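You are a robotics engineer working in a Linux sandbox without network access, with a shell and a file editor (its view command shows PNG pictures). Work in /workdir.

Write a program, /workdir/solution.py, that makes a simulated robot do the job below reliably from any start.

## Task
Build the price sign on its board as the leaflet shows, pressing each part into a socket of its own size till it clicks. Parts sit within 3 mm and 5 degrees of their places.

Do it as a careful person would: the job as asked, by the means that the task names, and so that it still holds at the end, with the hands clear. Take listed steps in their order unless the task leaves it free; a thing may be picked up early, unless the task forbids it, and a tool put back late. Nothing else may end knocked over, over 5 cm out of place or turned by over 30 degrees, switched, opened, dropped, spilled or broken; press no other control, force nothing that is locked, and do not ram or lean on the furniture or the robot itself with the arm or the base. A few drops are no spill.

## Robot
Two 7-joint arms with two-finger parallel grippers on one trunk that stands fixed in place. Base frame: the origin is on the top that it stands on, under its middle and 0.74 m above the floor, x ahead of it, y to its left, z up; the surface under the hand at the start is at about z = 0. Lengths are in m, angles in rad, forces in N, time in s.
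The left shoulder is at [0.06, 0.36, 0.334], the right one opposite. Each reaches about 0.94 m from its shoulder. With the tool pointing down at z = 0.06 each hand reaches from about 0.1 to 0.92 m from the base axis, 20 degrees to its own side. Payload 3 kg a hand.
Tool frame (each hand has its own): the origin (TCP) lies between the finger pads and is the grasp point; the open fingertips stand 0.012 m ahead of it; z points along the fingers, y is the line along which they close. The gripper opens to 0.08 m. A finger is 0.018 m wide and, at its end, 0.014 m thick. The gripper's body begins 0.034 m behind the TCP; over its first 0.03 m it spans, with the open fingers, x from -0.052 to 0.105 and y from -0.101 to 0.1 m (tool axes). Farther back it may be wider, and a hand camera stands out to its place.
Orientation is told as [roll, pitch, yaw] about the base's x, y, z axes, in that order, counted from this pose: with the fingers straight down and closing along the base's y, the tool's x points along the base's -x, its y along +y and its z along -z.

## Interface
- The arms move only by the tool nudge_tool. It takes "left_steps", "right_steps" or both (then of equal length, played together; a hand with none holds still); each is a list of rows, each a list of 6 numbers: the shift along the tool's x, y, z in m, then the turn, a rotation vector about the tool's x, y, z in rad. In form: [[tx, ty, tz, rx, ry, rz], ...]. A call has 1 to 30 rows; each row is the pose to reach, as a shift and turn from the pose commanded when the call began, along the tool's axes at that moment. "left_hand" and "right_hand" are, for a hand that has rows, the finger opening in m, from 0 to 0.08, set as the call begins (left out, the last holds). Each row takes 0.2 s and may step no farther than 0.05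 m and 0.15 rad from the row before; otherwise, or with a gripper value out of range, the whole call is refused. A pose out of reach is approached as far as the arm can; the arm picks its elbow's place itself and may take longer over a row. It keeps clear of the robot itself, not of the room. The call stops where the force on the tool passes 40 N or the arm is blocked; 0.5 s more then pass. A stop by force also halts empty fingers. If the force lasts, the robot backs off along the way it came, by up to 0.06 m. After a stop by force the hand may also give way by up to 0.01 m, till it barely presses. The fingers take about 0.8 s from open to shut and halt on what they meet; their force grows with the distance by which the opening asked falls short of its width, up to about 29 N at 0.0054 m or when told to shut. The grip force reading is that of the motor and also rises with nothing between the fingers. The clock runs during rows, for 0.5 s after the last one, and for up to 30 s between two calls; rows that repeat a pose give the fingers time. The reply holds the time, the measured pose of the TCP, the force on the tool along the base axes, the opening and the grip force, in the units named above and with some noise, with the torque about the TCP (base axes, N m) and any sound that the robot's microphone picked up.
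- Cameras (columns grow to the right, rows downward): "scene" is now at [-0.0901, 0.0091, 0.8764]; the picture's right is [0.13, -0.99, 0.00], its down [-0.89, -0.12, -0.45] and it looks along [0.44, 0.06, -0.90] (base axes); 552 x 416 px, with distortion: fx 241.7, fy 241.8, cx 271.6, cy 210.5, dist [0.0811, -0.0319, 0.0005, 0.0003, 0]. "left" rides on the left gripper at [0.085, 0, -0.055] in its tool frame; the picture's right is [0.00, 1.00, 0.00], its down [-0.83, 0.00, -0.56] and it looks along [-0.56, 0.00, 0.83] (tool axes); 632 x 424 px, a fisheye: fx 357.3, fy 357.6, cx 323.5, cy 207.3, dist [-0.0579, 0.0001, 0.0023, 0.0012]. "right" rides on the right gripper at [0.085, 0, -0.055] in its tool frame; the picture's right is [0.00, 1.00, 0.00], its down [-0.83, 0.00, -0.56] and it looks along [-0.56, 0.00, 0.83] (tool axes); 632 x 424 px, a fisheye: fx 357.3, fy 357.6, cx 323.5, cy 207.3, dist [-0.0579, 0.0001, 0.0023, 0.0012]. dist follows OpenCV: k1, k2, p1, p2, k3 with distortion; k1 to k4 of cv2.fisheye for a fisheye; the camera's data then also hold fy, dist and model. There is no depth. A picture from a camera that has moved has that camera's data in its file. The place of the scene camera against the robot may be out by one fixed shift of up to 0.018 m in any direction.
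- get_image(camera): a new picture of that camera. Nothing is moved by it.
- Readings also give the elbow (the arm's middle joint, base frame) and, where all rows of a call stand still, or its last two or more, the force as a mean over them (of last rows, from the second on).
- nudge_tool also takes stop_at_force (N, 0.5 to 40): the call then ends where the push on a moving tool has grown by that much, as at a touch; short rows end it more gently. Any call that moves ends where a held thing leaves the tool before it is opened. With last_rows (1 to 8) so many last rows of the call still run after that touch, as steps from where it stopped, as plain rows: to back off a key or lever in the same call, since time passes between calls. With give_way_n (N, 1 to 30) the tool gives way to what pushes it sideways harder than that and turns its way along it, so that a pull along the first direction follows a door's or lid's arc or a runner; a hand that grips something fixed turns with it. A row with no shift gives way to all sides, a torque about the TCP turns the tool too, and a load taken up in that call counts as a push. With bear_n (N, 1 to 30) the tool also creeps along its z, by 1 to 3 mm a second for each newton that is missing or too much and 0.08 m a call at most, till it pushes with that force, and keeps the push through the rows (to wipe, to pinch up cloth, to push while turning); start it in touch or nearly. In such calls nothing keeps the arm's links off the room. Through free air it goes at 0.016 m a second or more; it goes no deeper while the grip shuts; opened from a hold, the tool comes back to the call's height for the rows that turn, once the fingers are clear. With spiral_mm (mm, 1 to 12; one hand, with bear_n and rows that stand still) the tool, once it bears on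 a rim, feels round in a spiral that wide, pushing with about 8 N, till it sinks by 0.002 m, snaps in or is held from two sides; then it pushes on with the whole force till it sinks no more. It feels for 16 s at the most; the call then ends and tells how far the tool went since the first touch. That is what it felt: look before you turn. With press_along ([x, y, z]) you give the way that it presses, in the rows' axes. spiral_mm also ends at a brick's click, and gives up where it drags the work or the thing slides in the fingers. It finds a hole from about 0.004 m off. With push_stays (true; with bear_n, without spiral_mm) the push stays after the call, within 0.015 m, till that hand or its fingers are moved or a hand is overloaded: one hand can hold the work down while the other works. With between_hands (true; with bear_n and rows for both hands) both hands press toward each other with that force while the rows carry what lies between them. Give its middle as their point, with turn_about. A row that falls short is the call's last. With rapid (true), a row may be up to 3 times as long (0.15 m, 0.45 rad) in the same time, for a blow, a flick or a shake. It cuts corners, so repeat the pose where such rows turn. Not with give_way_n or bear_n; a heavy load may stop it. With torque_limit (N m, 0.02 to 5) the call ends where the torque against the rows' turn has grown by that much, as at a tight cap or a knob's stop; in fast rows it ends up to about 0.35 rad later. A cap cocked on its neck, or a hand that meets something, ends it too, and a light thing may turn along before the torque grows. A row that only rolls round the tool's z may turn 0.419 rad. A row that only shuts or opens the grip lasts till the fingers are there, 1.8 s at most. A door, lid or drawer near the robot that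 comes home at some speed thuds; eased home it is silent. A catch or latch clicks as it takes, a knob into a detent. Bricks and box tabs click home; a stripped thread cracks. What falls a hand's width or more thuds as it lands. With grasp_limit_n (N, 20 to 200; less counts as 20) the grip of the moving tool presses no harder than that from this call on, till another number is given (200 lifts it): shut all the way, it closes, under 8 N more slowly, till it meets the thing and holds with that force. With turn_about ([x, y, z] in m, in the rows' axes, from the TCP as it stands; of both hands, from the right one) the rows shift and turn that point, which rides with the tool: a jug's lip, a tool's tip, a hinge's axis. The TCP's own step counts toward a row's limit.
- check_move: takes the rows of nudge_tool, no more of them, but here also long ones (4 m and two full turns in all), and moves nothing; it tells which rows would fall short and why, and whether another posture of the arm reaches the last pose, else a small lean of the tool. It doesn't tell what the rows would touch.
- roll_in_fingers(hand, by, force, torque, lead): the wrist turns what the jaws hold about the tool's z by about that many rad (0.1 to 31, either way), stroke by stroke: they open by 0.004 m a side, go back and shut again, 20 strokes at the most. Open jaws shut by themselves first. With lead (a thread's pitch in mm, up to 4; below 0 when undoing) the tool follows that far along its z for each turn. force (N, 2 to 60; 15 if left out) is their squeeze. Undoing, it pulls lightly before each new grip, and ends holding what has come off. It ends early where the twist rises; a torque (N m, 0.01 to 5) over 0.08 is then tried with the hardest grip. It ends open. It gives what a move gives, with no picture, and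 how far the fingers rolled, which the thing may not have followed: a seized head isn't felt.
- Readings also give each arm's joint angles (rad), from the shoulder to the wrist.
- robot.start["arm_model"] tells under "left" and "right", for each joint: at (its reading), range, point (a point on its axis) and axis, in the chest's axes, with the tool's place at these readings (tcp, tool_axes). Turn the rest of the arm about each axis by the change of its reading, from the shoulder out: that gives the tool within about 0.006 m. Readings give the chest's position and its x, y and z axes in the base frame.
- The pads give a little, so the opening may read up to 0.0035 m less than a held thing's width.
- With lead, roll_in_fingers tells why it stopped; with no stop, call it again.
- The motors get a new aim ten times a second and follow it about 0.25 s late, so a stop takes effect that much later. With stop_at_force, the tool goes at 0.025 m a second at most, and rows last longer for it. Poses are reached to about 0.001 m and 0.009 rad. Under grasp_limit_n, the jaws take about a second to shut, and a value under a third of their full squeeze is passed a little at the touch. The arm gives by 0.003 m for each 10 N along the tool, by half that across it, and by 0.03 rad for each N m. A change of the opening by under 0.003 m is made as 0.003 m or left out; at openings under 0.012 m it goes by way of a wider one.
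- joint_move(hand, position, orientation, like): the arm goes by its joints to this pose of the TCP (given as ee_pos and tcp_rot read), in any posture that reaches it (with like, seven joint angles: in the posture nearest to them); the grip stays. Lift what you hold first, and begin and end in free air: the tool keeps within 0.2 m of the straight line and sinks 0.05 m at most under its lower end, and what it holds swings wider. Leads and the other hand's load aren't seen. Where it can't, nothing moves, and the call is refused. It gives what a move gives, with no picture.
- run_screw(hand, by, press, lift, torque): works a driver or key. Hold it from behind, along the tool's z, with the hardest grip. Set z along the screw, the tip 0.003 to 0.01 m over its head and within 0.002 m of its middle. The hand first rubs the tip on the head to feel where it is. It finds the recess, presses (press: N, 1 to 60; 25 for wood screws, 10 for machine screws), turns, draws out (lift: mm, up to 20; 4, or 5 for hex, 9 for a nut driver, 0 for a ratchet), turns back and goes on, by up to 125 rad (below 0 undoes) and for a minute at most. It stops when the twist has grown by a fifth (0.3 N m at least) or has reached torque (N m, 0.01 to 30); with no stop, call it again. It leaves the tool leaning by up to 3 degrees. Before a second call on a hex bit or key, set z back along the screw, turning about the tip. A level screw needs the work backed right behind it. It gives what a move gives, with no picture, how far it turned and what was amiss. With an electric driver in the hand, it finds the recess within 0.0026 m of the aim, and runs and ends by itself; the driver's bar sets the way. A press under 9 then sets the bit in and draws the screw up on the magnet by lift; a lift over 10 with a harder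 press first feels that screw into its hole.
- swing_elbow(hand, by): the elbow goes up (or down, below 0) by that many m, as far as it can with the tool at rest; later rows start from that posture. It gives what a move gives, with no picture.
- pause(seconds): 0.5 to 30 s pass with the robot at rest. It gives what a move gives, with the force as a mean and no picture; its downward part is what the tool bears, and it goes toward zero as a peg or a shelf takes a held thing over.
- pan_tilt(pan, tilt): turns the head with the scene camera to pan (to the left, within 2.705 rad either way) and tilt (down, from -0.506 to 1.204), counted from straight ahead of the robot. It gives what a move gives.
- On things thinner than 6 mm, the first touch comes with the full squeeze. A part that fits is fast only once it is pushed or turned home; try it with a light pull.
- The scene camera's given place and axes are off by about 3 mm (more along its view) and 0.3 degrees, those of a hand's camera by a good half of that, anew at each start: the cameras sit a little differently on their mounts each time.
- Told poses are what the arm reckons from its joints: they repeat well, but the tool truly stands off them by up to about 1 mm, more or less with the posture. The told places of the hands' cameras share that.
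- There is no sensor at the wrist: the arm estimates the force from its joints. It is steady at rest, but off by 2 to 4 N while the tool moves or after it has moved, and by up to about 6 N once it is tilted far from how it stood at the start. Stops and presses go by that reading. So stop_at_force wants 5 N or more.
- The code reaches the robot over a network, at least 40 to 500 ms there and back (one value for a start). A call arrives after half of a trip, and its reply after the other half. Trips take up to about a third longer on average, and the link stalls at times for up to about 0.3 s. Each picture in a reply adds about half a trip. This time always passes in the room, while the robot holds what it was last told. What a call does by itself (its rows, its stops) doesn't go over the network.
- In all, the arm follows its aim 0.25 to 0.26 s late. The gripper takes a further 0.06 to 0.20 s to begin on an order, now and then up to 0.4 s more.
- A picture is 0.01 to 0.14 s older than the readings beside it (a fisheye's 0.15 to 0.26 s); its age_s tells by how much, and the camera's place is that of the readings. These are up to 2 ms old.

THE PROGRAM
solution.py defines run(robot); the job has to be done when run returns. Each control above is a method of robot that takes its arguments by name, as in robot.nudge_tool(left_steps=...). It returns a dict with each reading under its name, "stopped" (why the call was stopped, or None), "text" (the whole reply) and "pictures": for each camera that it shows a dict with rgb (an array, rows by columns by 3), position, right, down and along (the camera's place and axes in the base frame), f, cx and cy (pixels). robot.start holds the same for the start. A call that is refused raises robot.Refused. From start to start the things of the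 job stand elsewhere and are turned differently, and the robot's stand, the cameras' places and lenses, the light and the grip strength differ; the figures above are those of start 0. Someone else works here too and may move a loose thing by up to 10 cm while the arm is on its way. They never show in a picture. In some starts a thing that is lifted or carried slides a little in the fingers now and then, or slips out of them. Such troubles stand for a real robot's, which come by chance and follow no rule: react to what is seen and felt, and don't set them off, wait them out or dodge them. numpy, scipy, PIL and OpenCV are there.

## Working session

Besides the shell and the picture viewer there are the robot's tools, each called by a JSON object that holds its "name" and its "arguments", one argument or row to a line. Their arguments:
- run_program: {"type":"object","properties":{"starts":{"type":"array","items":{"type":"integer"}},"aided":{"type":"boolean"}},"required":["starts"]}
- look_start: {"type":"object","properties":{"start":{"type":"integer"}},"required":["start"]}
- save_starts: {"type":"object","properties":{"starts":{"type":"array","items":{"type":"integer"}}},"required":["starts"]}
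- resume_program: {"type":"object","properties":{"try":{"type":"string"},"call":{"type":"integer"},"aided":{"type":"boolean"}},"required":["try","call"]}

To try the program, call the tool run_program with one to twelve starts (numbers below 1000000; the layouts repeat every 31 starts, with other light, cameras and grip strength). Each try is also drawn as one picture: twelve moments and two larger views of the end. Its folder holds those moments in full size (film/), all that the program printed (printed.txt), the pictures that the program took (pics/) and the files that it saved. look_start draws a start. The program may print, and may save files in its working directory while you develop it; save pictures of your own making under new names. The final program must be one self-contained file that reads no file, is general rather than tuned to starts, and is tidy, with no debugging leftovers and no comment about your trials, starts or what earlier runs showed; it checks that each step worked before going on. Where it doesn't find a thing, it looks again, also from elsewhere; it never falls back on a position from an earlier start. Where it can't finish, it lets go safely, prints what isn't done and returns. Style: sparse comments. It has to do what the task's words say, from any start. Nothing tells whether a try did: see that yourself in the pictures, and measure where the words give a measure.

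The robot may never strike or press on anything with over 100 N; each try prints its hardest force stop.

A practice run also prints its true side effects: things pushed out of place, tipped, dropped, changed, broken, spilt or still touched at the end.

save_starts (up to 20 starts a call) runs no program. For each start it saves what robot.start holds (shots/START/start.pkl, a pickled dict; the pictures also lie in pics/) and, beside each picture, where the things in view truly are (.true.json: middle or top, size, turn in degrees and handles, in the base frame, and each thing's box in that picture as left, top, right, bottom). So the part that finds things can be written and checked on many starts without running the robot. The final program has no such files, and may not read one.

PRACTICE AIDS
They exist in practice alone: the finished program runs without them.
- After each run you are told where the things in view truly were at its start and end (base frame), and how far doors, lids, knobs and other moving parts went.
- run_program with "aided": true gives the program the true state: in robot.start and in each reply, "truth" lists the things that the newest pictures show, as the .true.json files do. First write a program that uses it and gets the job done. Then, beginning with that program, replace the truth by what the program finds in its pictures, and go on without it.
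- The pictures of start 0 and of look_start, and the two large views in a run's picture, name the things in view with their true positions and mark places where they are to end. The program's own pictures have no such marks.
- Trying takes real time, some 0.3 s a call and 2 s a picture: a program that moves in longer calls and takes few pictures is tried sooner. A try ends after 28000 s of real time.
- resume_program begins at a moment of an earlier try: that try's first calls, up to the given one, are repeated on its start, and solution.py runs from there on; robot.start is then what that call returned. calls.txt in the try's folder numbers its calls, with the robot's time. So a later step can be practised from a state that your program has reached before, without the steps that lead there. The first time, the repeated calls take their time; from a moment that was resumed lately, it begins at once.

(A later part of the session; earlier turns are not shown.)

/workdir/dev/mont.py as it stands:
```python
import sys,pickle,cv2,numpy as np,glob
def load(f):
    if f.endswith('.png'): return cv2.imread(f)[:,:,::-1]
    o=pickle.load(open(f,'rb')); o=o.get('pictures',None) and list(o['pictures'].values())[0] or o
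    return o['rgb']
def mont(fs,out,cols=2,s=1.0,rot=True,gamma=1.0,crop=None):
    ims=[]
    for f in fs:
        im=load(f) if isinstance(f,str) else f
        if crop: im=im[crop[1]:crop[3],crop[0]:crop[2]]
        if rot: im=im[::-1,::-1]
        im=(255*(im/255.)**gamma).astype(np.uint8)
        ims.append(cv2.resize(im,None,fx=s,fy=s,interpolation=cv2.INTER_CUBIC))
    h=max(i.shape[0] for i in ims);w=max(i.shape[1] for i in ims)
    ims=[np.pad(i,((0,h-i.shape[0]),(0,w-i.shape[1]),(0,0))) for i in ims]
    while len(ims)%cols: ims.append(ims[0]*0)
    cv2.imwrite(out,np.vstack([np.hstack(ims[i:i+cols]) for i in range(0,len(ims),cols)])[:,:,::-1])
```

```bash
cd /workdir; sed -n 331,620p src/h_job.py; cat dev/debug.py dev/logged.py dev/build.sh
```

```text
            arm.slide(start)
            raise Trouble(f'the fingers missed the {name}', goal[:3, 3])

    def pick(self, arm, part, ways):
        part, goal, grip = self.come_over(arm, part, ways)
        self.take(arm, goal, grip, part.kind.name)
        self.bench.forget(part)
        arm.load = Held(part.kind, inv(grip.G), grip)
        arm.slide(shifted(goal, UP * 0.01), above(goal))

    def rescue(self, part):
        """Lift a part that lies askew and lay it on free table."""
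        clutter = self.bench.clutter()
        for arm, ways in self.takes(part, pinches(part, clutter, (0, 0.003, 0.006), (0.02, 0.012, 0.006)), clutter)[:1]:
            grip = self.go(arm, ways)
            start, goal = arm.T, part.T @ grip.G
            arm.snags.append(start)
            arm.jaws(grip.gape)
            arm.slide(goal, stop_at_force=8)
            arm.grasp(grip.width)
            if arm.opening > 3 * MM and arm.slide(shifted(arm.T, UP * 0.008), stop_at_force=7):
                arm.load = Held(part.kind, inv(goal) @ part.T, grip._replace(width=arm.opening))
            else:
                arm.jaws(grip.gape)
            arm.slide(start)
            if arm.load is None:
                raise Trouble(f'the fingers missed the fallen {part.kind.name}', middle(part))
            self.free_hands()

    def set_down(self, arm, spots):
        """Lay the load at the first of these poses that can be reached."""
        kind, T, grip = arm.load
        clutter, held = self.bench.clutter(), grip._replace(G=inv(T))
        for spot in spots:
            sunk = Clutter([]).hand_gap([spot @ held.G], skin(grip.gape))[0]
            spot = shifted(spot, UP * (max(-sunk, 0) + 0.5 * MM))
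            ways = self.ways_to_set_down(arm, spot, held, clutter)
            if ways is not None:
                self.go(arm, ways)
                arm.slide(spot @ held.G, stop_at_force=8)
                part = Part(kind, kind.put(arm.held_at), 0.3)
                arm.release(grip.gape)
                arm.slide(above(arm.T))
                self.bench.add(part)
                self.bench.note(arm.view(), middle(part), 0.11)
                return
        raise Trouble(f'there is no place for the {kind.name}')

    def free_hands(self):
        for arm in self.arms:
            if arm.load is not None:
                kind = arm.load.kind
                rest = min((r @ t for r in kind.rests for t in kind.turns), key=lambda r: (r @ inv(arm.load.T))[2, 2])
                self.set_down(arm, self.spots(kind, rest, arm.T[:3, 3]))

    def meetings(self, giver, grips):
        """Ways for the giver to hold out its load; each tag holds the ways for the other hand to come for it."""
        bench, taker, air = self.bench, giver.other, self.bench.airspace()
        kind, G = giver.load.kind, inv(giver.load.T)
        turn = max(kind.turns[::len(kind.turns) // 2], key=lambda t: apply(t @ G, [0.085, 0, -0.1])[1])
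        between = (giver.T[:3, 3] + bench.board[:3, 3]) / 2
        places = list(itertools.product((0.28, 0.36, 0.44), np.arange(-0.3, 0.31, 0.1), (0.125, 0.2), (-0.7, 0, 0.7), (0.55, 0.9, 1.57)))
        prior = np.array([2 * distance(np.array([x, y, 0]), between) + 8 * z + 0.7 * bench.on_board(np.array([x, y, 0]), 0.05)
                          + 0.5 * (roll > 1) + 0.5 * self.rng.random() for x, y, z, _, roll in places])
        options = []
        for i in np.argsort(prior):
            x, y, z, yaw, roll = places[i]
            W = pose([x, y, z]) @ spin('z', yaw + np.pi * (giver.side == 'right')) @ spin('x', roll) @ turn
            if air.hand_gap([W @ G], giver.skin())[0] < 0.018:
                continue
            Q, cost = postures(giver.chain, [W @ G], air, taker.stump())
            if len(Q):
                best = (cost + effort(Q, giver.q)).argmin()
                takes = self.ways_to_receive(taker, kind, W, grips, air, body(giver.chain, Q[best], giver.skin()))
                if takes is not None:
                    near = effort(Q, Q[best]) < 0.3
                    options.append((Q[near], cost[near] + prior[i] + (takes.cost + 0.5 * effort(takes.Q, taker.q)).min(), None))
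            if len(options) == 10:
                break
        return gather(options)

    def ways_to_receive(self, taker, kind, T, grips, air, giver):
        options = []
        for grip in grips:
            end = T @ grip.G
            poses = [end @ pose([0, 0, -kind.height - 0.02]), end @ pose([0, 0, 0.004])]
            if air.hand_gap(poses, skin(grip.gape)).min() > 0.015:
                Q, cost = postures(taker.chain, poses, air, giver)
                dark = kind.finned and self.bench.behind((poses[0] @ LENS)[:3, 3], apply(T, kind.shape.V))
                options.append((Q, cost + grip.cost + 5 * dark, grip))
        return gather(options)

    def hand_over(self, giver, grips):
        taker, kind = giver.other, giver.load.kind
        grips = [g._replace(gape=g.width + 0.02) for g in grips if g.width == kind.waist]
        ways = self.meetings(giver, grips)
        if ways is not None:
            self.go(giver, ways)
            ways = self.ways_to_receive(taker, kind, giver.held_at, grips, self.bench.airspace(), giver.body())
        if ways is None:
            raise Trouble('the hands cannot meet')
        taker.jaws(grips[0].gape)
        grip = self.go(taker, ways)
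        start = taker.T
        for _ in range(3):
            view, offer = taker.view(), giver.held_at
            if self.stands_out(view, kind, offer):
                f = locate(view, kind, offer, giver.T, [2 * MM, 2 * MM, 2 * MM, 0.03, 0.04, 0.03])
                if turned(f.T, offer) > 0.4 or f.score < 0.4:
                    break
                offer = f.T
            goal = offer @ grip.G
            if taker.slide(goal @ pose([0, 0, -kind.height])) and taker.slide(goal, stop_at_force=12) and taker.grasp(grip.width):
                taker.load = Held(kind, inv(grip.G), grip)
                giver.release(min(kind.foot[0] + 0.012, 0.08))
                taker.slide(taker.T @ pose([0, 0, -0.04]))
                return
            taker.jaws(grip.gape)
            taker.slide(start)
        raise Trouble(f'the {kind.name} could not be handed over')

    def stands_out(self, view, kind, T):
        return not kind.finned or self.bench.behind(view.eye, apply(T, kind.shape.V)) == 0

    def check_load(self, arm, view, backdrop=()):
        """Measure how the load sits in the fingers, if this view shows it."""
        kind = arm.load.kind
        if self.stands_out(view, kind, arm.held_at):
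            f = locate(view, kind, arm.held_at, arm.T, [1.5 * MM, 0.3 * MM, 1.5 * MM, 0.01, 0.04, 0.01], backdrop)
            if f.score > 0.5 and f.count > 30:
                arm.load = arm.load._replace(T=inv(arm.T) @ f.T)

    def inspect_load(self, arm):
        """Hold the load over bare table and measure it there."""
        bench, air, options = self.bench, self.bench.airspace(), []
        V = apply(arm.load.T, arm.load.kind.shape.V)
        for spot in self.spots(arm.load.kind, pose(R=DOWN), bench.board[:3, 3]):
            T = shifted(spot, UP * 0.1)
            T = shifted(T, (spot[:3, 3] - apply(T, [-0.07, 0, 0.1])))
            if bench.behind((T @ LENS)[:3, 3], apply(T, V)) == 0 and air.hand_gap([T], arm.skin())[0] > 0.018:
                options.append((*postures(arm.chain, [T], air, arm.other.stump()), None))
        ways = gather(options)
        if ways is not None:
            self.go(arm, ways)
            self.check_load(arm, arm.view())

    def sight(self, arm, socket):
        """The socket's pose and the load's, both from one picture."""
        view = arm.view()
        board = self.check_board(view, arm.load.kind.shape.at(arm.held_at))
        if board is None:
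            return None
        self.check_load(arm, view, [PLATE.moved(board)])
        return aimed(apply(board, socket[:3, 3]), UP, (board @ socket)[:3, 0])

    def insert(self, arm):
        bench, kind = self.bench, arm.load.kind
        for attempt in range(5):
            if kind.finned:
                self.inspect_load(arm)
            grip = arm.load.grip._replace(G=inv(arm.load.T))
            ways = self.ways_to_seat(arm, kind, grip, bench.board, bench.free_sockets(kind), bench.clutter())
            if ways is None:
                break
            socket, turn = self.go(arm, ways)
            start, seat = arm.T, self.sight(arm, socket @ turn)
            if seat is None:
                self.find_board_again(arm)
                continue
            if apart(shifted(seat, UP * 0.045), arm.held_at) > 0.02 or turned(seat, arm.held_at) > 0.3:
                continue
            arm.slide(shifted(seat, UP * 0.025) @ inv(arm.load.T))
            arm.slide(shifted(seat, UP * 0.01) @ inv(arm.load.T), stop_at_force=12)
            seat = self.sight(arm, socket @ turn)
            if seat is not None and apart(seat, arm.held_at) < 0.016 and self.press_home(arm, seat, attempt):
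                arm.release(parting(grip))
                arm.rise(0.045)
                return self.confirm(arm, kind, socket)
            arm.snags.append(start)
            arm.rise(0.04)
        raise Trouble(f'the {kind.name} did not go into its socket')

    @staticmethod
    def press_home(arm, seat, attempt):
        """Push the load into the socket below it; tells whether it went in."""
        def sunk():
            return (inv(seat) @ arm.held_at)[2, 3] < 2.5 * MM

        arm.clicked = False
        if not arm.slide(shifted(seat, UP * 0.0075) @ inv(arm.load.T)):
            return False
        arm.bear(25, spiral_mm=3 + attempt)
        if not arm.clicked and (inv(seat) @ arm.held_at)[2, 3] < 4.5 * MM:
            arm.slide(shifted(arm.T, UP * -0.007), stop_at_force=22)
        return arm.clicked or sunk() and (attempt > 1 or not arm.load.kind.finned)

    def find_board_again(self, arm):
        self.park(arm, arm.other.body())
        view = self.look(self.bench.board[:3, 3] * [1, 1, 0], arms=[arm.other])
        if view is None:
            arm.rise(0.02)
            view = arm.view()
        self.check_board(view)

    def proud(self, view, kind, socket):
        """How far a part stands above its seat: infinite if it isn't there, None if the view doesn't tell."""
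        board = self.bench.fit_board(view, self.bench.board, kind.shape.at(self.bench.board @ socket))
        if kind.finned or board.score < 0.6:
            return None
        seat = board.T @ socket
        f = fit(view, kind.shape, seat, [0.3 * MM, 0.3 * MM, 3 * MM, 0.03, 0.03, 0.02], view.solids + [PLATE.moved(board.T)])
        off = untwist(inv(seat) @ f.T)
        return None if f.count < 25 else off[2] if f.score > 0.45 and np.hypot(*off[:2]) < 2 * MM else np.inf

    def confirm(self, arm, kind, socket):
        """See that the part is home; if it isn't, press on its top."""
        seat, start = self.bench.board @ socket, arm.T
        for attempt in range(3):
            proud = self.proud(arm.view(), kind, socket)
            if arm.clicked and (proud is None or proud < 1.5 * MM or attempt) or attempt == 2 and proud is not None and proud < MM:
                return self.bench.seat(kind, socket)
            if attempt == 2 or proud == np.inf and not arm.clicked:
                break
            tool = min((seat @ spin('z', k * np.pi / 2) @ pose(R=DOWN) for k in range(4)), key=lambda T: turned(T, start))
            arm.jaws(0.0)
            arm.slide(shifted(tool, UP * (kind.height + 0.022)))
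            arm.slide(shifted(tool, UP * (kind.height + 0.004)), speed=0.01, stop_at_force=24)
            arm.slide(start)
        raise Trouble(f'the {kind.name} is not in its socket', seat[:3, 3])

    # ---- the whole

    def mount(self, kind, near):
        """Bring one part of this kind nearer to its socket, or into it."""
        bench = self.bench
        self.search(kind, near)
        if not bench.stock(kind):
            raise Trouble(f'no {kind.name} was found')
        seating = {arm: self.seating_grips(arm, kind, bench.board, bench.free_sockets(kind), bench.clutter()) for arm in self.arms}
        if not any(g.cost < 5 and g.width == kind.waist for grips in seating.values() for g in grips):
            shift = self.roomier_board()
            if shift is not None and self.shift_board(shift):
                return
        _, arm, part, ways, spot = self.choose(kind, seating)
        self.pick(arm, part, ways)
        if spot is not None:
            return self.set_down(arm, [spot])
        if kind.attitude(part.T) != UPRIGHT:
            self.hand_over(arm, seating[arm.other])
            arm = arm.other
        self.insert(arm)

    def build(self, kind):
        failures, near, doubt = 0, self.bench.board[:3, 3], False
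        while self.bench.free_sockets(kind) and failures < 12:
            wanted, self.whim = len(self.bench.free_sockets(kind)), min(0.4 * max(failures - 2, 0), 2.0)
            try:
                self.free_hands()
                if doubt and not self.bench.lacks(kind):
                    self.examine(near)
                doubt = False
                self.mount(kind, near)
            except Trouble as trouble:
                print('Trying again:', trouble.args[0])
                if len(trouble.args) > 1:
                    near, doubt = trouble.args[1], True
            failures = 0 if len(self.bench.free_sockets(kind)) < wanted else failures + 1

    def finish(self):
        try:
            self.free_hands()
        except Trouble as trouble:
            print(trouble.args[0])
        for arm in self.arms:
            self.park(arm, arm.other.body())


def run(robot):
    job = Job(robot)
    try:
        job.survey()
        for kind in KINDS:
            job.build(kind)
    except Trouble as trouble:
        print(trouble.args[0])
    job.finish()
    missing = [f'{len(job.bench.free_sockets(k))} x {k.name}' for k in KINDS if job.bench.free_sockets(k)]
    print('Not done: ' + ', '.join(missing) if missing else 'The sign is built.')


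import traceback
_view, _n = Arm.view, [0]
def LOG(*a): print('   #', *a, file=ROBOT.log)
def view(self):
    v = _view(self); tag = sys._getframe(1).f_code.co_name
    pickle.dump(dict(truth=ROBOT.truth, pic=v.pic, T=v.T, tool=self.T, side=self.side, q={a.side: a.q for a in (self, self.other)},
                     tools={a.side: a.T for a in (self, self.other)}, opening={a.side: a.opening for a in (self, self.other)},
                     load={a.side: a.load and (KINDS.index(a.load.kind), a.load.T) for a in (self, self.other)}, board=JOB.bench.board,
                     seated=[(KINDS.index(k), S) for k, S in JOB.bench.seated], leaflet=JOB.bench.leaflet), open(f'v{ROBOT.n:04d}_{tag}.pkl', 'wb'))
    return v
import sys
Arm.view = view
def wrap(owner, name, show):
    f = getattr(owner, name) if not isinstance(owner, dict) else owner[name]
    def g(*a, **k):
        t = time.process_time()
        try: r = f(*a, **k)
        except Trouble as e:
            LOG(name, 'TROUBLE', e.args); raise
        s = show(r, *a, **k)
        if s is not None: LOG(name, f'({time.process_time() - t:.1f}s)', s)
        return r
    if isinstance(owner, dict): owner[name] = g
    else: setattr(owner, name, g)
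def mm(T): return untwist(T) * 1e3
def pp(p): return f'{p.kind.name}/{p.kind.attitude(p.T)} {middle(p) * 1e3} {np.degrees(np.arctan2(p.T[1, 0], p.T[0, 0])):.0f} s={p.score:.2f}'
wrap(Bench, 'note', lambda r, *a, **k: '; '.join(pp(p) for p in r) + f' | loose {len(a[0].loose)} strays {len(a[0].strays)}')
wrap(Bench, 'find_board', lambda r, b, *a: f'{r} {None if b.board is None else mm(b.board)}')
wrap(Bench, 'fit_board', lambda r, b, v, T, *a, **k: None if 'reaches' in k else f'{r.score:.2f} n={r.count} {mm(inv(T) @ r.T)}')
wrap(globals(), 'locate', lambda r, v, kind, T, *a: f'{r.score:.2f} n={r.count} {mm(inv(T) @ r.T)}')
wrap(Job, 'choose', lambda r, *a: f'==== {r.arm.side} cost {r.cost:.2f} {pp(r.part)} spot {None if r.spot is None else mm(r.spot)}')
wrap(Job, 'seating_grips', lambda r, j, arm, *a: f'{arm.side} {[round(float(g.cost), 2) for g in r[::2]]}' if sys._getframe(3).f_code.co_name == 'mount' or sys._getframe(2).f_code.co_name == 'mount' else None)
wrap(Job, 'roomier_board', lambda r, *a: f'{r}')
wrap(Job, 'shift_board', lambda r, j, *a: f'{r} {j.board_shift * 1e3}')
wrap(Job, 'rescue', lambda r, *a: 'done')
wrap(Job, 'set_down', lambda r, *a: 'done')
wrap(Job, 'hand_over', lambda r, *a: 'done')
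wrap(Job, 'insert', lambda r, *a: 'done')
wrap(Job, 'pick', lambda r, *a: 'done')
wrap(Job, 'go', lambda r, *a: None)
wrap(Bench, 'find_askew', lambda r, *a: f'{r and pp(r)}')
wrap(Arm, 'bear', lambda r, a, *x, **k: f'clicked {a.clicked}')
wrap(Job, 'meetings', lambda r, *a: f'{r and r.cost.min()}')
wrap(Job, 'proud', lambda r, *a: f'{r if r is None else round(r * 1e3, 2)}')
wrap(Job, 'mount', lambda r, *a: 'ok')
wrap(Job, 'survey', lambda r, j: f'{[(a.calibrated, mm(inv(LENS) @ a.mount)) for a in j.arms]} leaflet {mm(j.bench.leaflet)} ' + str([len([p for p in j.bench.loose if p.kind is k]) for k in KINDS]))
_init = Job.__init__
def init(self, robot):
    global JOB
    JOB = self; _init(self, robot)
Job.__init__ = init
_run = run
def run(robot):
    global ROBOT
    ROBOT = Logged(robot)
    try: _run(ROBOT)
    except Exception:
        traceback.print_exc(file=ROBOT.log); raise


import pickle, time
np.set_printoptions(precision=2, suppress=True, linewidth=190)
class Logged:
    def __init__(s, robot):
        s.truth = None
        s.r, s.start, s.Refused, s.n, s.t0, s.log = robot, robot.start, robot.Refused, 0, time.time(), open('log.txt', 'w', buffering=1)
    def __getattr__(s, name):
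        def call(**a):
            side = a.get('hand') or a.get('camera') or ('left' if 'left_steps' in a else 'right')
            brief = {k: (f'{len(v)} rows to {np.array(v[-1]) * 1e3}' if k.endswith('steps') else np.round(Chain(side).convert(v), 2).tolist() if k == 'like' else np.round(v, 4).tolist() if k in ('position', 'orientation') else v) for k, v in a.items()}
            try: o = getattr(s.r, name)(**a)
            except s.Refused as e:
                print('REFUSED', name, brief, e, file=s.log); raise
            s.n += 1
            if o.get('truth') is not None: s.truth = o['truth']
            ex = [l for l in o['text'].split('\n') if not l.startswith(('time', 'left_', 'right_', 'chest', 'head', 'left joints', 'right joints', 'taken', 'truth'))]
            more = '' if 'time' not in o or side == 'scene' else f"t={o['time']:.1f} p={np.array(o[side + '_ee_pos']) * 1e3} q={Chain(side).convert(o[side + '_joint angles'])} F={o[side + '_force']} w={o[side + '_gripper_width']} g={o[side + '_finger_force']}"
            print(s.n, f'[{time.time() - s.t0:.0f}]', name, brief, '->', more, o['stopped'] or '', *ex, file=s.log)
            return o
        return call
#!/bin/sh
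cd /workdir; cat src/*.py "$@" > solution.py
```

```bash
cd /workdir; grep -h -o "left the tool.\{0,80\}\|.\{0,80\}left the tool" runs/024_*/log.txt | head; grep -h "left the tool" runs/024_*/log.txt | cut -c1-420; cat dev/common.py; cat dev/regress.py; cat dev/fake.py; ls runs/024_start28 | grep pkl | sed -n '/v06[89]\|v07/p' | tr '\n' ' '; echo; ls runs/024_start30 | grep pkl | sed -n '/v09[4-9]\|v1[01]/p' | tr '\n' ' '; ls runs | grep 022
```

```text
 2.77  0.49] F=[0.3, 0.0, 1.4] w=0.0 g=4.6 stopped (right hand): the held thing left the tool
the commanded pose is now the measured one stopped (right hand): the held thing left the tool
76  0.51] F=[0.4, 0.7, 1.0] w=0.0183 g=0.1 stopped (right hand): the held thing left the tool
d pose is now the measured one heard: thud stopped (right hand): the held thing left the tool
2.21  1.82] F=[-0.4, 1.7, 1.1] w=0.0 g=34.0 stopped (left hand): the held thing left the tool
 the commanded pose is now the measured one stopped (left hand): the held thing left the tool
F=[-1.0, -0.8, -0.5] w=0.0 g=34.5 stopped in row 1 (right hand): the held thing left the tool
ps so far: 3, the hardest at 40 N stopped in row 1 (right hand): the held thing left the tool
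2.67 -0.88] F=[0.8, 1.0, 1.9] w=0.0 g=33.6 stopped (right hand): the held thing left the tool
d one stops so far: 3, the hardest at 40 N stopped (right hand): the held thing left the tool
312 [882] joint_move {'hand': 'right', 'position': [0.3371, 0.2568, 0.3148], 'like': [1.67, 0.26, -0.52, -2.21, 0.08, 3.26, 0.66], 'orientation': [0.542, -0.6834, 0.2778]} -> t=548.4 p=[304.9 250.8 132.8] q=[ 1.13  0.51  0.06 -2.   -0.01  2.77  0.49] F=[0.3, 0.0, 1.4] w=0.0 g=4.6 stopped (right hand): the held thing left the tool; the commanded pose is now the measured one stopped (right hand): the held thing left th
679 [1760] joint_move {'hand': 'right', 'position': [0.5637, 0.1071, 0.2621], 'like': [-0.21, 0.55, 0.95, -2.02, -0.79, 2.86, 0.24], 'orientation': [-0.0191, -0.6035, 1.0096]} -> t=1341.9 p=[532.4  87.8 194.4] q=[ 0.05  0.47  0.69 -2.07 -0.75  2.76  0.51] F=[0.4, 0.7, 1.0] w=0.0183 g=0.1 stopped (right hand): the held thing left the tool; the commanded pose is now the measured one heard: thud stopped (right hand): th
152 [460] joint_move {'hand': 'left', 'position': [0.3656, 0.3067, 0.1251], 'like': [1.67, 1.14, -1.29, -2.53, 0.41, 1.9, 1.98], 'orientation': [0.0, -1.0208, -2.2708]} -> t=252.5 p=[416.6 345.8  97. ] q=[ 1.56  0.76 -1.37 -2.6   0.78  2.21  1.82] F=[-0.4, 1.7, 1.1] w=0.0 g=34.0 stopped (left hand): the held thing left the tool; the commanded pose is now the measured one stopped (left hand): the held thing left the t
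939 [2333] nudge_tool {'right_steps': '1 rows to [ 0.35 -0.29 20.81 -3.17 -0.64  2.35]'} -> t=1533.5 p=[376.7  57.3  76.7] q=[ 1.27  0.41 -0.32 -2.3   0.29  2.67 -0.88] F=[-1.0, -0.8, -0.5] w=0.0 g=34.5 stopped in row 1 (right hand): the held thing left the tool; the commanded pose is now the measured one stops so far: 3, the hardest at 40 N stopped in row 1 (right hand): the held thing left the tool; the commanded p
940 [2334] joint_move {'hand': 'right', 'position': [0.4204, -0.2869, 0.3883], 'like': [0.2, -0.6, 0.0, -2.5, 0.0, 1.9, -0.88], 'orientation': [0.0, 0.0, 1.078]} -> t=1534.5 p=[376.8  57.1  76.6] q=[ 1.27  0.41 -0.32 -2.3   0.29  2.67 -0.88] F=[0.8, 1.0, 1.9] w=0.0 g=33.6 stopped (right hand): the held thing left the tool; the commanded pose is now the measured one stops so far: 3, the hardest at 40 N stopped (right 
import pickle,sys,glob,json,time,os
SRC=os.environ.get('SRC','/workdir/src')
def use(*names):
    exec(compile(''.join(open(f'{SRC}/{n}.py').read() for n in names),'src','exec'),globals())
import os
use(*sorted(f[:-3] for f in os.listdir(SRC) if f.endswith('.py')))
np.set_printoptions(precision=2,suppress=True,linewidth=170)
def toolpose(o,side): return pose(o[side+'_ee_pos'],Rotation.from_euler('xyz',o[side+'_tcp_rot']).as_matrix()@DOWN)
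def snapview(f):
    o=pickle.load(open(f,'rb')); side=list(o['pictures'])[0]; return View(o['pictures'][side]),o,side
def overlay(v,items,s=3,pad=25,gamma=0.6,whole=False):
    pts=[]
    for shape,T,others in items:
        P,n,c=outline(v,shape,T,others); pts.append(v.project(apply(T,P)))
    pts=np.vstack(pts); lo=np.maximum(pts.min(0)-pad,0).astype(int); hi=np.minimum(pts.max(0)+pad,v.size).astype(int)
    if whole: lo,hi=np.array([0,0]),v.size
    im=(255*(v.rgb[lo[1]:hi[1],lo[0]:hi[0]]/255)**gamma).astype(np.uint8); im=cv2.resize(im,None,fx=s,fy=s,interpolation=cv2.INTER_CUBIC)
    for p in pts: cv2.circle(im,tuple((((p-lo+0.5)*s-0.5)*16).astype(int)),16,(255,255,0),-1,cv2.LINE_AA,4)
    return im
from mont import mont
def draw(v,solids,s=1.5,im=None,col=(255,0,0)):
    if im is None: im=cv2.resize((255*(v.rgb/255)**0.6).astype(np.uint8),None,fx=s,fy=s,interpolation=cv2.INTER_CUBIC)
    for so in solids:
        for a,b,_,_ in so.edges():
            P=np.linspace(a,b,20); ok=(unit(P-v.eye)@v.T[:3,2])>0.3
            if ok.sum()>1: cv2.polylines(im,[((v.project(P[ok])+0.5)*s).astype(np.int32)],False,col,1)
    return im
def loadview(f):
    d=pickle.load(open(f,'rb')); return View(d['pic'],d['T'])
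def surveyview(f):
    d=pickle.load(open(f,'rb')); so=[];B=[]
    for side,q in d['q'].items():
        c=Chain(side); own=side==d['side']; T=d['tool'] if own else c.tool(q)
        so+=[s.moved(T) for s in fingers(0.08)+PALM+([] if own else STALK)]; B.append(np.c_[c.balls(q)[0],RADIUS][FRAME<(6 if own else 8)])
    return View(d['pic'],d['T'],so,np.vstack(B))
def truth(n):
    tr=[]
    for f in glob.glob(f'/workdir/shots/{n%31}/pics/*.true.json'):
        for t in json.load(open(f))['things']:
            if not any(np.allclose(t['centre'],u['centre']) for u in tr): tr.append(t)
    return tr
def heading(T): return np.arctan2(T[1,0],T[0,0])
def dview(f):
    d=pickle.load(open(f,'rb')); so=[];B=[]
    for side,q in d['q'].items():
        c=Chain(side); own=side==d['side']; T=d['tools'][side]
        so+=[s.moved(T) for s in fingers(d['opening'][side])+PALM+([] if own else STALK)]; B.append(np.c_[c.balls(q)[0],RADIUS][FRAME<(6 if own else 8)])
    return View(d['pic'],d['T'],so,np.vstack(B)),d
def vfile(run,n): return glob.glob(f'/workdir/runs/{run}/v{n:04d}_*.pkl')[0]
def bench_of(d):
    b=Bench(); b.board,b.leaflet=d['board'],d['leaflet']; b.stands=[prism(STAND,'y',(-228,228),'paper').moved(b.leaflet)]
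    for k,S in d['seated']: b.seat(KINDS[k],[s for s in KINDS[k].sockets if np.allclose(s,S)][0])
    return b
def pp(p): return f'{p.kind.name}/{p.kind.attitude(p.T)} {middle(p) * 1e3} {np.degrees(np.arctan2(p.T[1, 0], p.T[0, 0])):.0f} s={p.score:.2f}'
"""Identification of loose parts in saved views against the truth."""
from common import *
from collections import Counter
C=Counter(); scores=[]; names=[k.name for k in KINDS]
step=int(sys.argv[1])
for run in sys.argv[2:]:
    files=[f for f in sorted(glob.glob(f'/workdir/runs/{run}/v*.pkl')) if f.endswith(('come_over.pkl','set_down.pkl','look.pkl'))]
    for f in files[::step]:
        v,d=dview(f)
        if d['leaflet'] is None or d['truth'] is None: continue
        b=bench_of(d); far=f.endswith('look.pkl'); c=v.ground([v.size/2])[0] if far else d['tool'][:3,3]+d['tool'][:3,2]*(0.01-d['tool'][2,3])/d['tool'][2,2]; r=0.2 if far else 0.06
        seen=b.note(v,c,r); tr=[t for t in d['truth'] if t['name'] in names and t['foot_top_z'][0]<0.002]; tag=run[4:]+'/'+os.path.basename(f)[1:-4]
        for t in tr:
            p0=np.array(t['centre']); k=KINDS[names.index(t['name'])]
            if distance(p0,c)>r-0.02 or not v.shows(p0+np.array([[0,0,0],[.02,0,0],[-.02,0,0],[0,.02,0],[0,-.02,0]]),MAST+[PLATE.moved(b.board)]).all(): continue
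            att={90:0,0:1,180:2}.get(int(round(t['tilt']/90))*90); m=[p for p in seen if distance(middle(p),p0)<0.012]
            ok=m and m[0].kind is k and k.attitude(m[0].T)==att and distance(middle(m[0]),p0)<0.0045
            C[('far' if far else 'near','ok' if ok else 'wrong' if m else 'miss')]+=1
            if ok: scores.append(m[0].score)
            else: print(tag,t['name'],p0*1e3,t['tilt'],[pp(p) for p in m])
        for p in seen:
            if p.kind.colour=='blue': C['driver',p.kind.attitude(p.T)]+=1; C['driver score']+=p.score
            elif p.kind.finned: C['visor',p.score>0.6]+=1; p.score>0.6 or print(tag,'low',pp(p))
            elif not any(distance(middle(p),np.array(t['centre']))<0.012 for t in tr): C['false']+=1; print(tag,'false',pp(p))
print(dict(C),np.percentile(scores,[1,10,50]))
"""Kinematic stand-in for the robot with perception taken from the surveys: tests the planning only."""
from replay import *
import common
from collections import Counter
class Refused(Exception): pass
class Fake:
    Refused=Refused
    def __init__(s,start):
        s.ch={a:Chain(a) for a in('left','right')}; s.q={a:s.ch[a].convert(start[a+'_joint angles']) for a in s.ch}; s.w={a:0.08 for a in s.ch}
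        s.start={**start,**s.reply()}; s.moves=0; s.eff=0; s.short=0; s.next_width=None
    def reply(s,**k):
        o=dict(stopped=None,**k)
        for a,c in s.ch.items():
            T=c.tool(s.q[a]); o[a+'_ee_pos']=T[:3,3]; o[a+'_tcp_rot']=Rotation.from_matrix(T[:3,:3]@DOWN).as_euler('xyz'); o[a+'_joint angles']=c.convert(s.q[a]); o[a+'_gripper_width']=s.w[a]; o[a+'_force']=[0,0,0]
        return o
    def joint_move(s,hand,position,orientation,like):
        q=s.ch[hand].convert(like); s.moves+=1; s.eff+=abs(q-s.q[hand]).max(); s.q[hand]=q; return s.reply()
    def nudge_tool(s,**k):
        a='left' if 'left_steps' in k else 'right'; c=s.ch[a]; T=c.tool(s.q[a])
        for r in k[a+'_steps']:
            q=c.follow(s.q[a][None],T@twist(np.array(r)))[0]
            if np.isnan(q).any() or c.margin(q)<0: s.short+=1; break
            s.q[a]=q
        if a+'_hand' in k: s.w[a]=k[a+'_hand'] or s.next_width or 0; s.next_width=None
        return s.reply(heard='snap' if 'bear_n' in k else None)
def play(n,verbose=False):
    start=pickle.load(open(f'/workdir/shots/{n}/start.pkl','rb')); robot=Fake(start); job=Job(robot); b=job.bench=load_bench(n)
    b.loose=[p for k in KINDS for p in b.stock(k)]
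    b.loose=[p._replace(T=aimed(middle(p)*[1,1,0],UP,p.T[:3,0])@p.kind.rests[0]) if p.kind.attitude(p.T)==1 and p.kind.colour!='blue' else p for p in b.loose]
    world=list(b.loose); notes=[]; B=b.board
    def note(view,centre,radius):
        seen=[p for p in world if distance(middle(p),centre)<radius]
        for p in seen: b.add(p)
        return seen
    b.note=note; job.check_board=lambda *a:b.board; job.check_load=lambda *a:None; job.proud=lambda *a:0.0; job.search=lambda *a:None; job.examine=lambda *a:None; job.stands_out=lambda *a:False
    for arm in job.arms:
        arm.view=lambda:None
        def grasp(width,arm=arm):
            robot.next_width=width; ok=Arm.grasp(arm,width)
            world[:]=[p for p in world if p is not job.current]; return ok
        arm.grasp=grasp
    sd=job.set_down
    def set_down(arm,spots):
        old=list(b.loose); sd(arm,spots); world.extend(p for p in b.loose if not any(p is w for w in old)); notes.append('detour')
    job.set_down=set_down
    sb=job.shift_board
    def shift_board(shift):
        job.current=None; r=sb(shift); notes.append(f"shift {shift*1e3} at {len(b.seated)} {r}"); return r
    job.shift_board=shift_board
    ch=job.choose; costs=[]
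    def choose(*a):
        t=time.time(); p=ch(*a); costs.append(p.cost); job.current=p.part
        g=p.ways.tags[p.ways.cost.argmin()]
        if p.spot is not None and g.cost>1.2: notes.append(f'{p.part.kind.name[:9]}{np.round(middle(p.part)[:2]*1e3)} g{g.cost:.1f}')
        if verbose: print('  ',p.arm.side,round(p.cost,2),pp(p.part),None if p.spot is None else p.spot[:3,3],f'{time.time()-t:.1f}s')
        return p
    job.choose=choose
    common.print=lambda *a:notes.append(a[-1])
    t=time.time()
    for arm in job.arms: arm.rise(0.38-arm.T[2,3])
    for k in KINDS: job.build(k)
    del common.print
    left=[pp(p) for p in world]
    print(n,f'{time.time()-t:.0f}s moves {robot.moves} short {robot.short} max {max(costs,default=0):.1f}',dict(Counter(notes)),'LEFT' if left else '',left or '',flush=True)
if __name__=='__main__':
    for n in map(int,sys.argv[1:]): play(n,len(sys.argv)==2)
v0684_look.pkl v0686_look.pkl v0694_look.pkl v0696_look.pkl v0704_look.pkl v0706_look.pkl v0714_look.pkl v0716_look.pkl v0728_look.pkl v0730_look.pkl v0732_look.pkl v0734_look.pkl v0743_look.pkl v0745_look.pkl v0754_look.pkl v0756_look.pkl v0765_look.pkl v0767_look.pkl v0779_look.pkl v0781_look.pkl v0791_look.pkl v0793_look.pkl 
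v0946_look.pkl v0948_come_over.pkl v0957_set_down.pkl v0963_come_over.pkl v0972_hand_over.pkl v0982_inspect_load.pkl v0984_sight.pkl v0987_sight.pkl v0990_inspect_load.pkl v0992_sight.pkl v0995_sight.pkl v1000_confirm.pkl v1004_look.pkl v1006_look.pkl v1008_look.pkl v1010_look.pkl v1012_look.pkl v1014_look.pkl v1016_look.pkl v1018_look.pkl v1020_look.pkl v1029_look.pkl v1031_look.pkl v1040_look.pkl v1042_look.pkl v1044_look.pkl v1046_look.pkl v1048_look.pkl v1050_look.pkl v1052_look.pkl v1063_set_down.pkl v1066_look.pkl v1068_look.pkl v1070_look.pkl v1072_look.pkl v1074_look.pkl v1076_look.pkl v1078_look.pkl v1091_look.pkl v1093_look.pkl v1104_look.pkl v1106_look.pkl v1120_set_down.pkl v1122_look.pkl v1124_look.pkl v1135_look.pkl v1137_look.pkl v1147_look.pkl v1149_look.pkl v1160_look.pkl v1164_come_over.pkl v1167_look.pkl v1169_look.pkl 022_start12
022_start16
022_start26
022_start5
022_start7
022_start9
```

```bash
cd /workdir; for r in runs/022_*; do echo $r $(ls $r | grep pkl | tr '\n' ' ' | cut -c1-600); done; cat dev/probe10.py; cat dev/pics.py dev/mont.py dev/sub.py
```

```text
runs/022_start12 v0004_look.pkl v0006_look.pkl v0008_look.pkl v0010_look.pkl v0012_look.pkl v0014_look.pkl v0017_look.pkl v0019_look.pkl v0021_look.pkl
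runs/022_start16 v0004_look.pkl v0006_look.pkl v0008_look.pkl v0010_look.pkl v0012_look.pkl v0014_look.pkl v0016_look.pkl v0018_look.pkl v0021_come_over.pkl v0027_look.pkl v0032_come_over.pkl v0041_look.pkl
runs/022_start26 v0004_look.pkl v0006_look.pkl v0008_look.pkl v0010_look.pkl v0013_look.pkl v0015_look.pkl v0017_look.pkl v0019_look.pkl v0022_shift_board.pkl v0033_look.pkl
runs/022_start5 v0004_look.pkl v0006_look.pkl v0008_look.pkl v0010_look.pkl v0013_look.pkl v0015_look.pkl v0017_look.pkl v0019_look.pkl v0022_come_over.pkl v0030_look.pkl v0033_come_over.pkl v0041_look.pkl
runs/022_start7 v0004_look.pkl v0006_look.pkl v0008_look.pkl v0010_look.pkl v0013_look.pkl v0015_look.pkl v0017_look.pkl v0019_look.pkl v0022_come_over.pkl v0030_look.pkl v0033_come_over.pkl v0039_look.pkl
runs/022_start9 v0004_look.pkl v0006_look.pkl v0008_look.pkl v0010_look.pkl v0013_look.pkl v0015_look.pkl v0017_look.pkl v0019_look.pkl v0022_shift_board.pkl v0033_look.pkl

import re
def run(robot):
    global ROBOT
    ROBOT = robot = Logged(robot)
    job = Job(robot); arm = job.arms[0]; out = []
    for a in job.arms: a.rise(0.38 - a.T[2, 3])
    arm.jaws(0.03)
    air = job.bench.airspace()
    def tool(phi, r, z, tilt, yaw=0, half=0):
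        return pose(arm.chain.base * [1, 1, 0]) @ spin('z', phi) @ pose([r, 0, z]) @ spin('z', yaw) @ spin('y', tilt) @ pose(R=DOWN) @ spin('z', half)
    T = tool(1.03, 0.35, 0.2, 0)
    Q, cost = postures(arm.chain, [T], air, arm.other.stump()); job.go(arm, gather([(Q, cost, None)]))
    for tilt in (0, 0.8, 0.9, 1.0, 1.1, 1.2, 1.3):
        arm.slide(tool(1.03, 0.35, 0.08, tilt)); arm.slide(tool(1.03, 0.35, 0.055 if tilt > 1.05 else 0.035, tilt), stop_at_force=6)
        f0 = robot.pause(seconds=0.5)['left_force']
        arm.slide(tool(1.03, 0.35, 0.008, tilt), speed=0.008, stop_at_force=6)
        r = robot.pause(seconds=0.5)
        print(tilt, 'z', arm.T[2, 3] * 1e3, 'tip', (arm.T[2, 3] - dip(tilt)) * 1e3, 'F', np.array(r['left_force']) - f0, 'M', r['left_ft_torque'])
        arm.rise(0.04)
    arm.slide(tool(1.03, 0.35, 0.2, 0.9))
    for phi in (1.1, 0.3, -0.7):
        arm.slide(*[tool(p, 0.3, 0.2, 0.9) for p in np.linspace(np.arctan2(arm.T[1, 3] - 0.36, arm.T[0, 3] - 0.06), phi, 8)])
        for tilt, yaw, z in itertools.product((0.9, 1.0, 1.1, 1.2), (0, 0.4, -0.4, 0.7), (0.02,)):
            rs = np.arange(0.15, 0.08, -0.003)
            poses = [tool(phi, 0.27, z + 0.05, tilt, yaw), tool(phi, 0.21, z, tilt, yaw)] + [tool(phi, r, z, tilt, yaw) for r in rs]
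            text = robot.check_move(left_steps=[untwist(inv(arm.T) @ P).tolist() for P in poses])['text']
            m = re.search(r'\(row (\d+): ([^;]*); short by ([\d.]+)', text)
            if m:
                T = poses[max(int(m[1]) - 2, 0)]
                print(phi, tilt, yaw, 'last ok', round(1e3 * np.hypot(T[0, 3] - .06, T[1, 3] - .36)), m[2][:30], m[3], 'mygap', round(1e3 * Clutter(ARM_FEET, -1).hand_gap([T], skin(0.03))[0], 1))
            else: print(phi, tilt, yaw, 'all ok')
from common import *
ims=[]
for a in sys.argv[1:]:
    if '_' in a: run=a; continue
    v,d=dview(vfile(run,int(a))); im=(255*(v.rgb/255)**0.8).astype(np.uint8).copy(); cv2.putText(im,a,(5,20),0,0.7,(255,255,0),2); ims.append(im)
n=3 if len(ims)>4 else 2
while len(ims)%n: ims.append(ims[0]*0)
cv2.imwrite('/workdir/dev/m0.png',np.vstack([np.hstack(ims[i:i+n]) for i in range(0,len(ims),n)])[...,::-1])
import sys,pickle,cv2,numpy as np,glob
def load(f):
    if f.endswith('.png'): return cv2.imread(f)[:,:,::-1]
    o=pickle.load(open(f,'rb')); o=o.get('pictures',None) and list(o['pictures'].values())[0] or o
    return o['rgb']
def mont(fs,out,cols=2,s=1.0,rot=True,gamma=1.0,crop=None):
    ims=[]
    for f in fs:
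        im=load(f) if isinstance(f,str) else f
        if crop: im=im[crop[1]:crop[3],crop[0]:crop[2]]
        if rot: im=im[::-1,::-1]
        im=(255*(im/255.)**gamma).astype(np.uint8)
        ims.append(cv2.resize(im,None,fx=s,fy=s,interpolation=cv2.INTER_CUBIC))
    h=max(i.shape[0] for i in ims);w=max(i.shape[1] for i in ims)
    ims=[np.pad(i,((0,h-i.shape[0]),(0,w-i.shape[1]),(0,0))) for i in ims]
    while len(ims)%cols: ims.append(ims[0]*0)
    cv2.imwrite(out,np.vstack([np.hstack(ims[i:i+cols]) for i in range(0,len(ims),cols)])[:,:,::-1])
def sub(f,a,b):
    f='/workdir/src/'+f+'.py'; s=open(f).read(); assert s.count(a)==1,(f,s.count(a),a); open(f,'w').write(s.replace(a,b))
```

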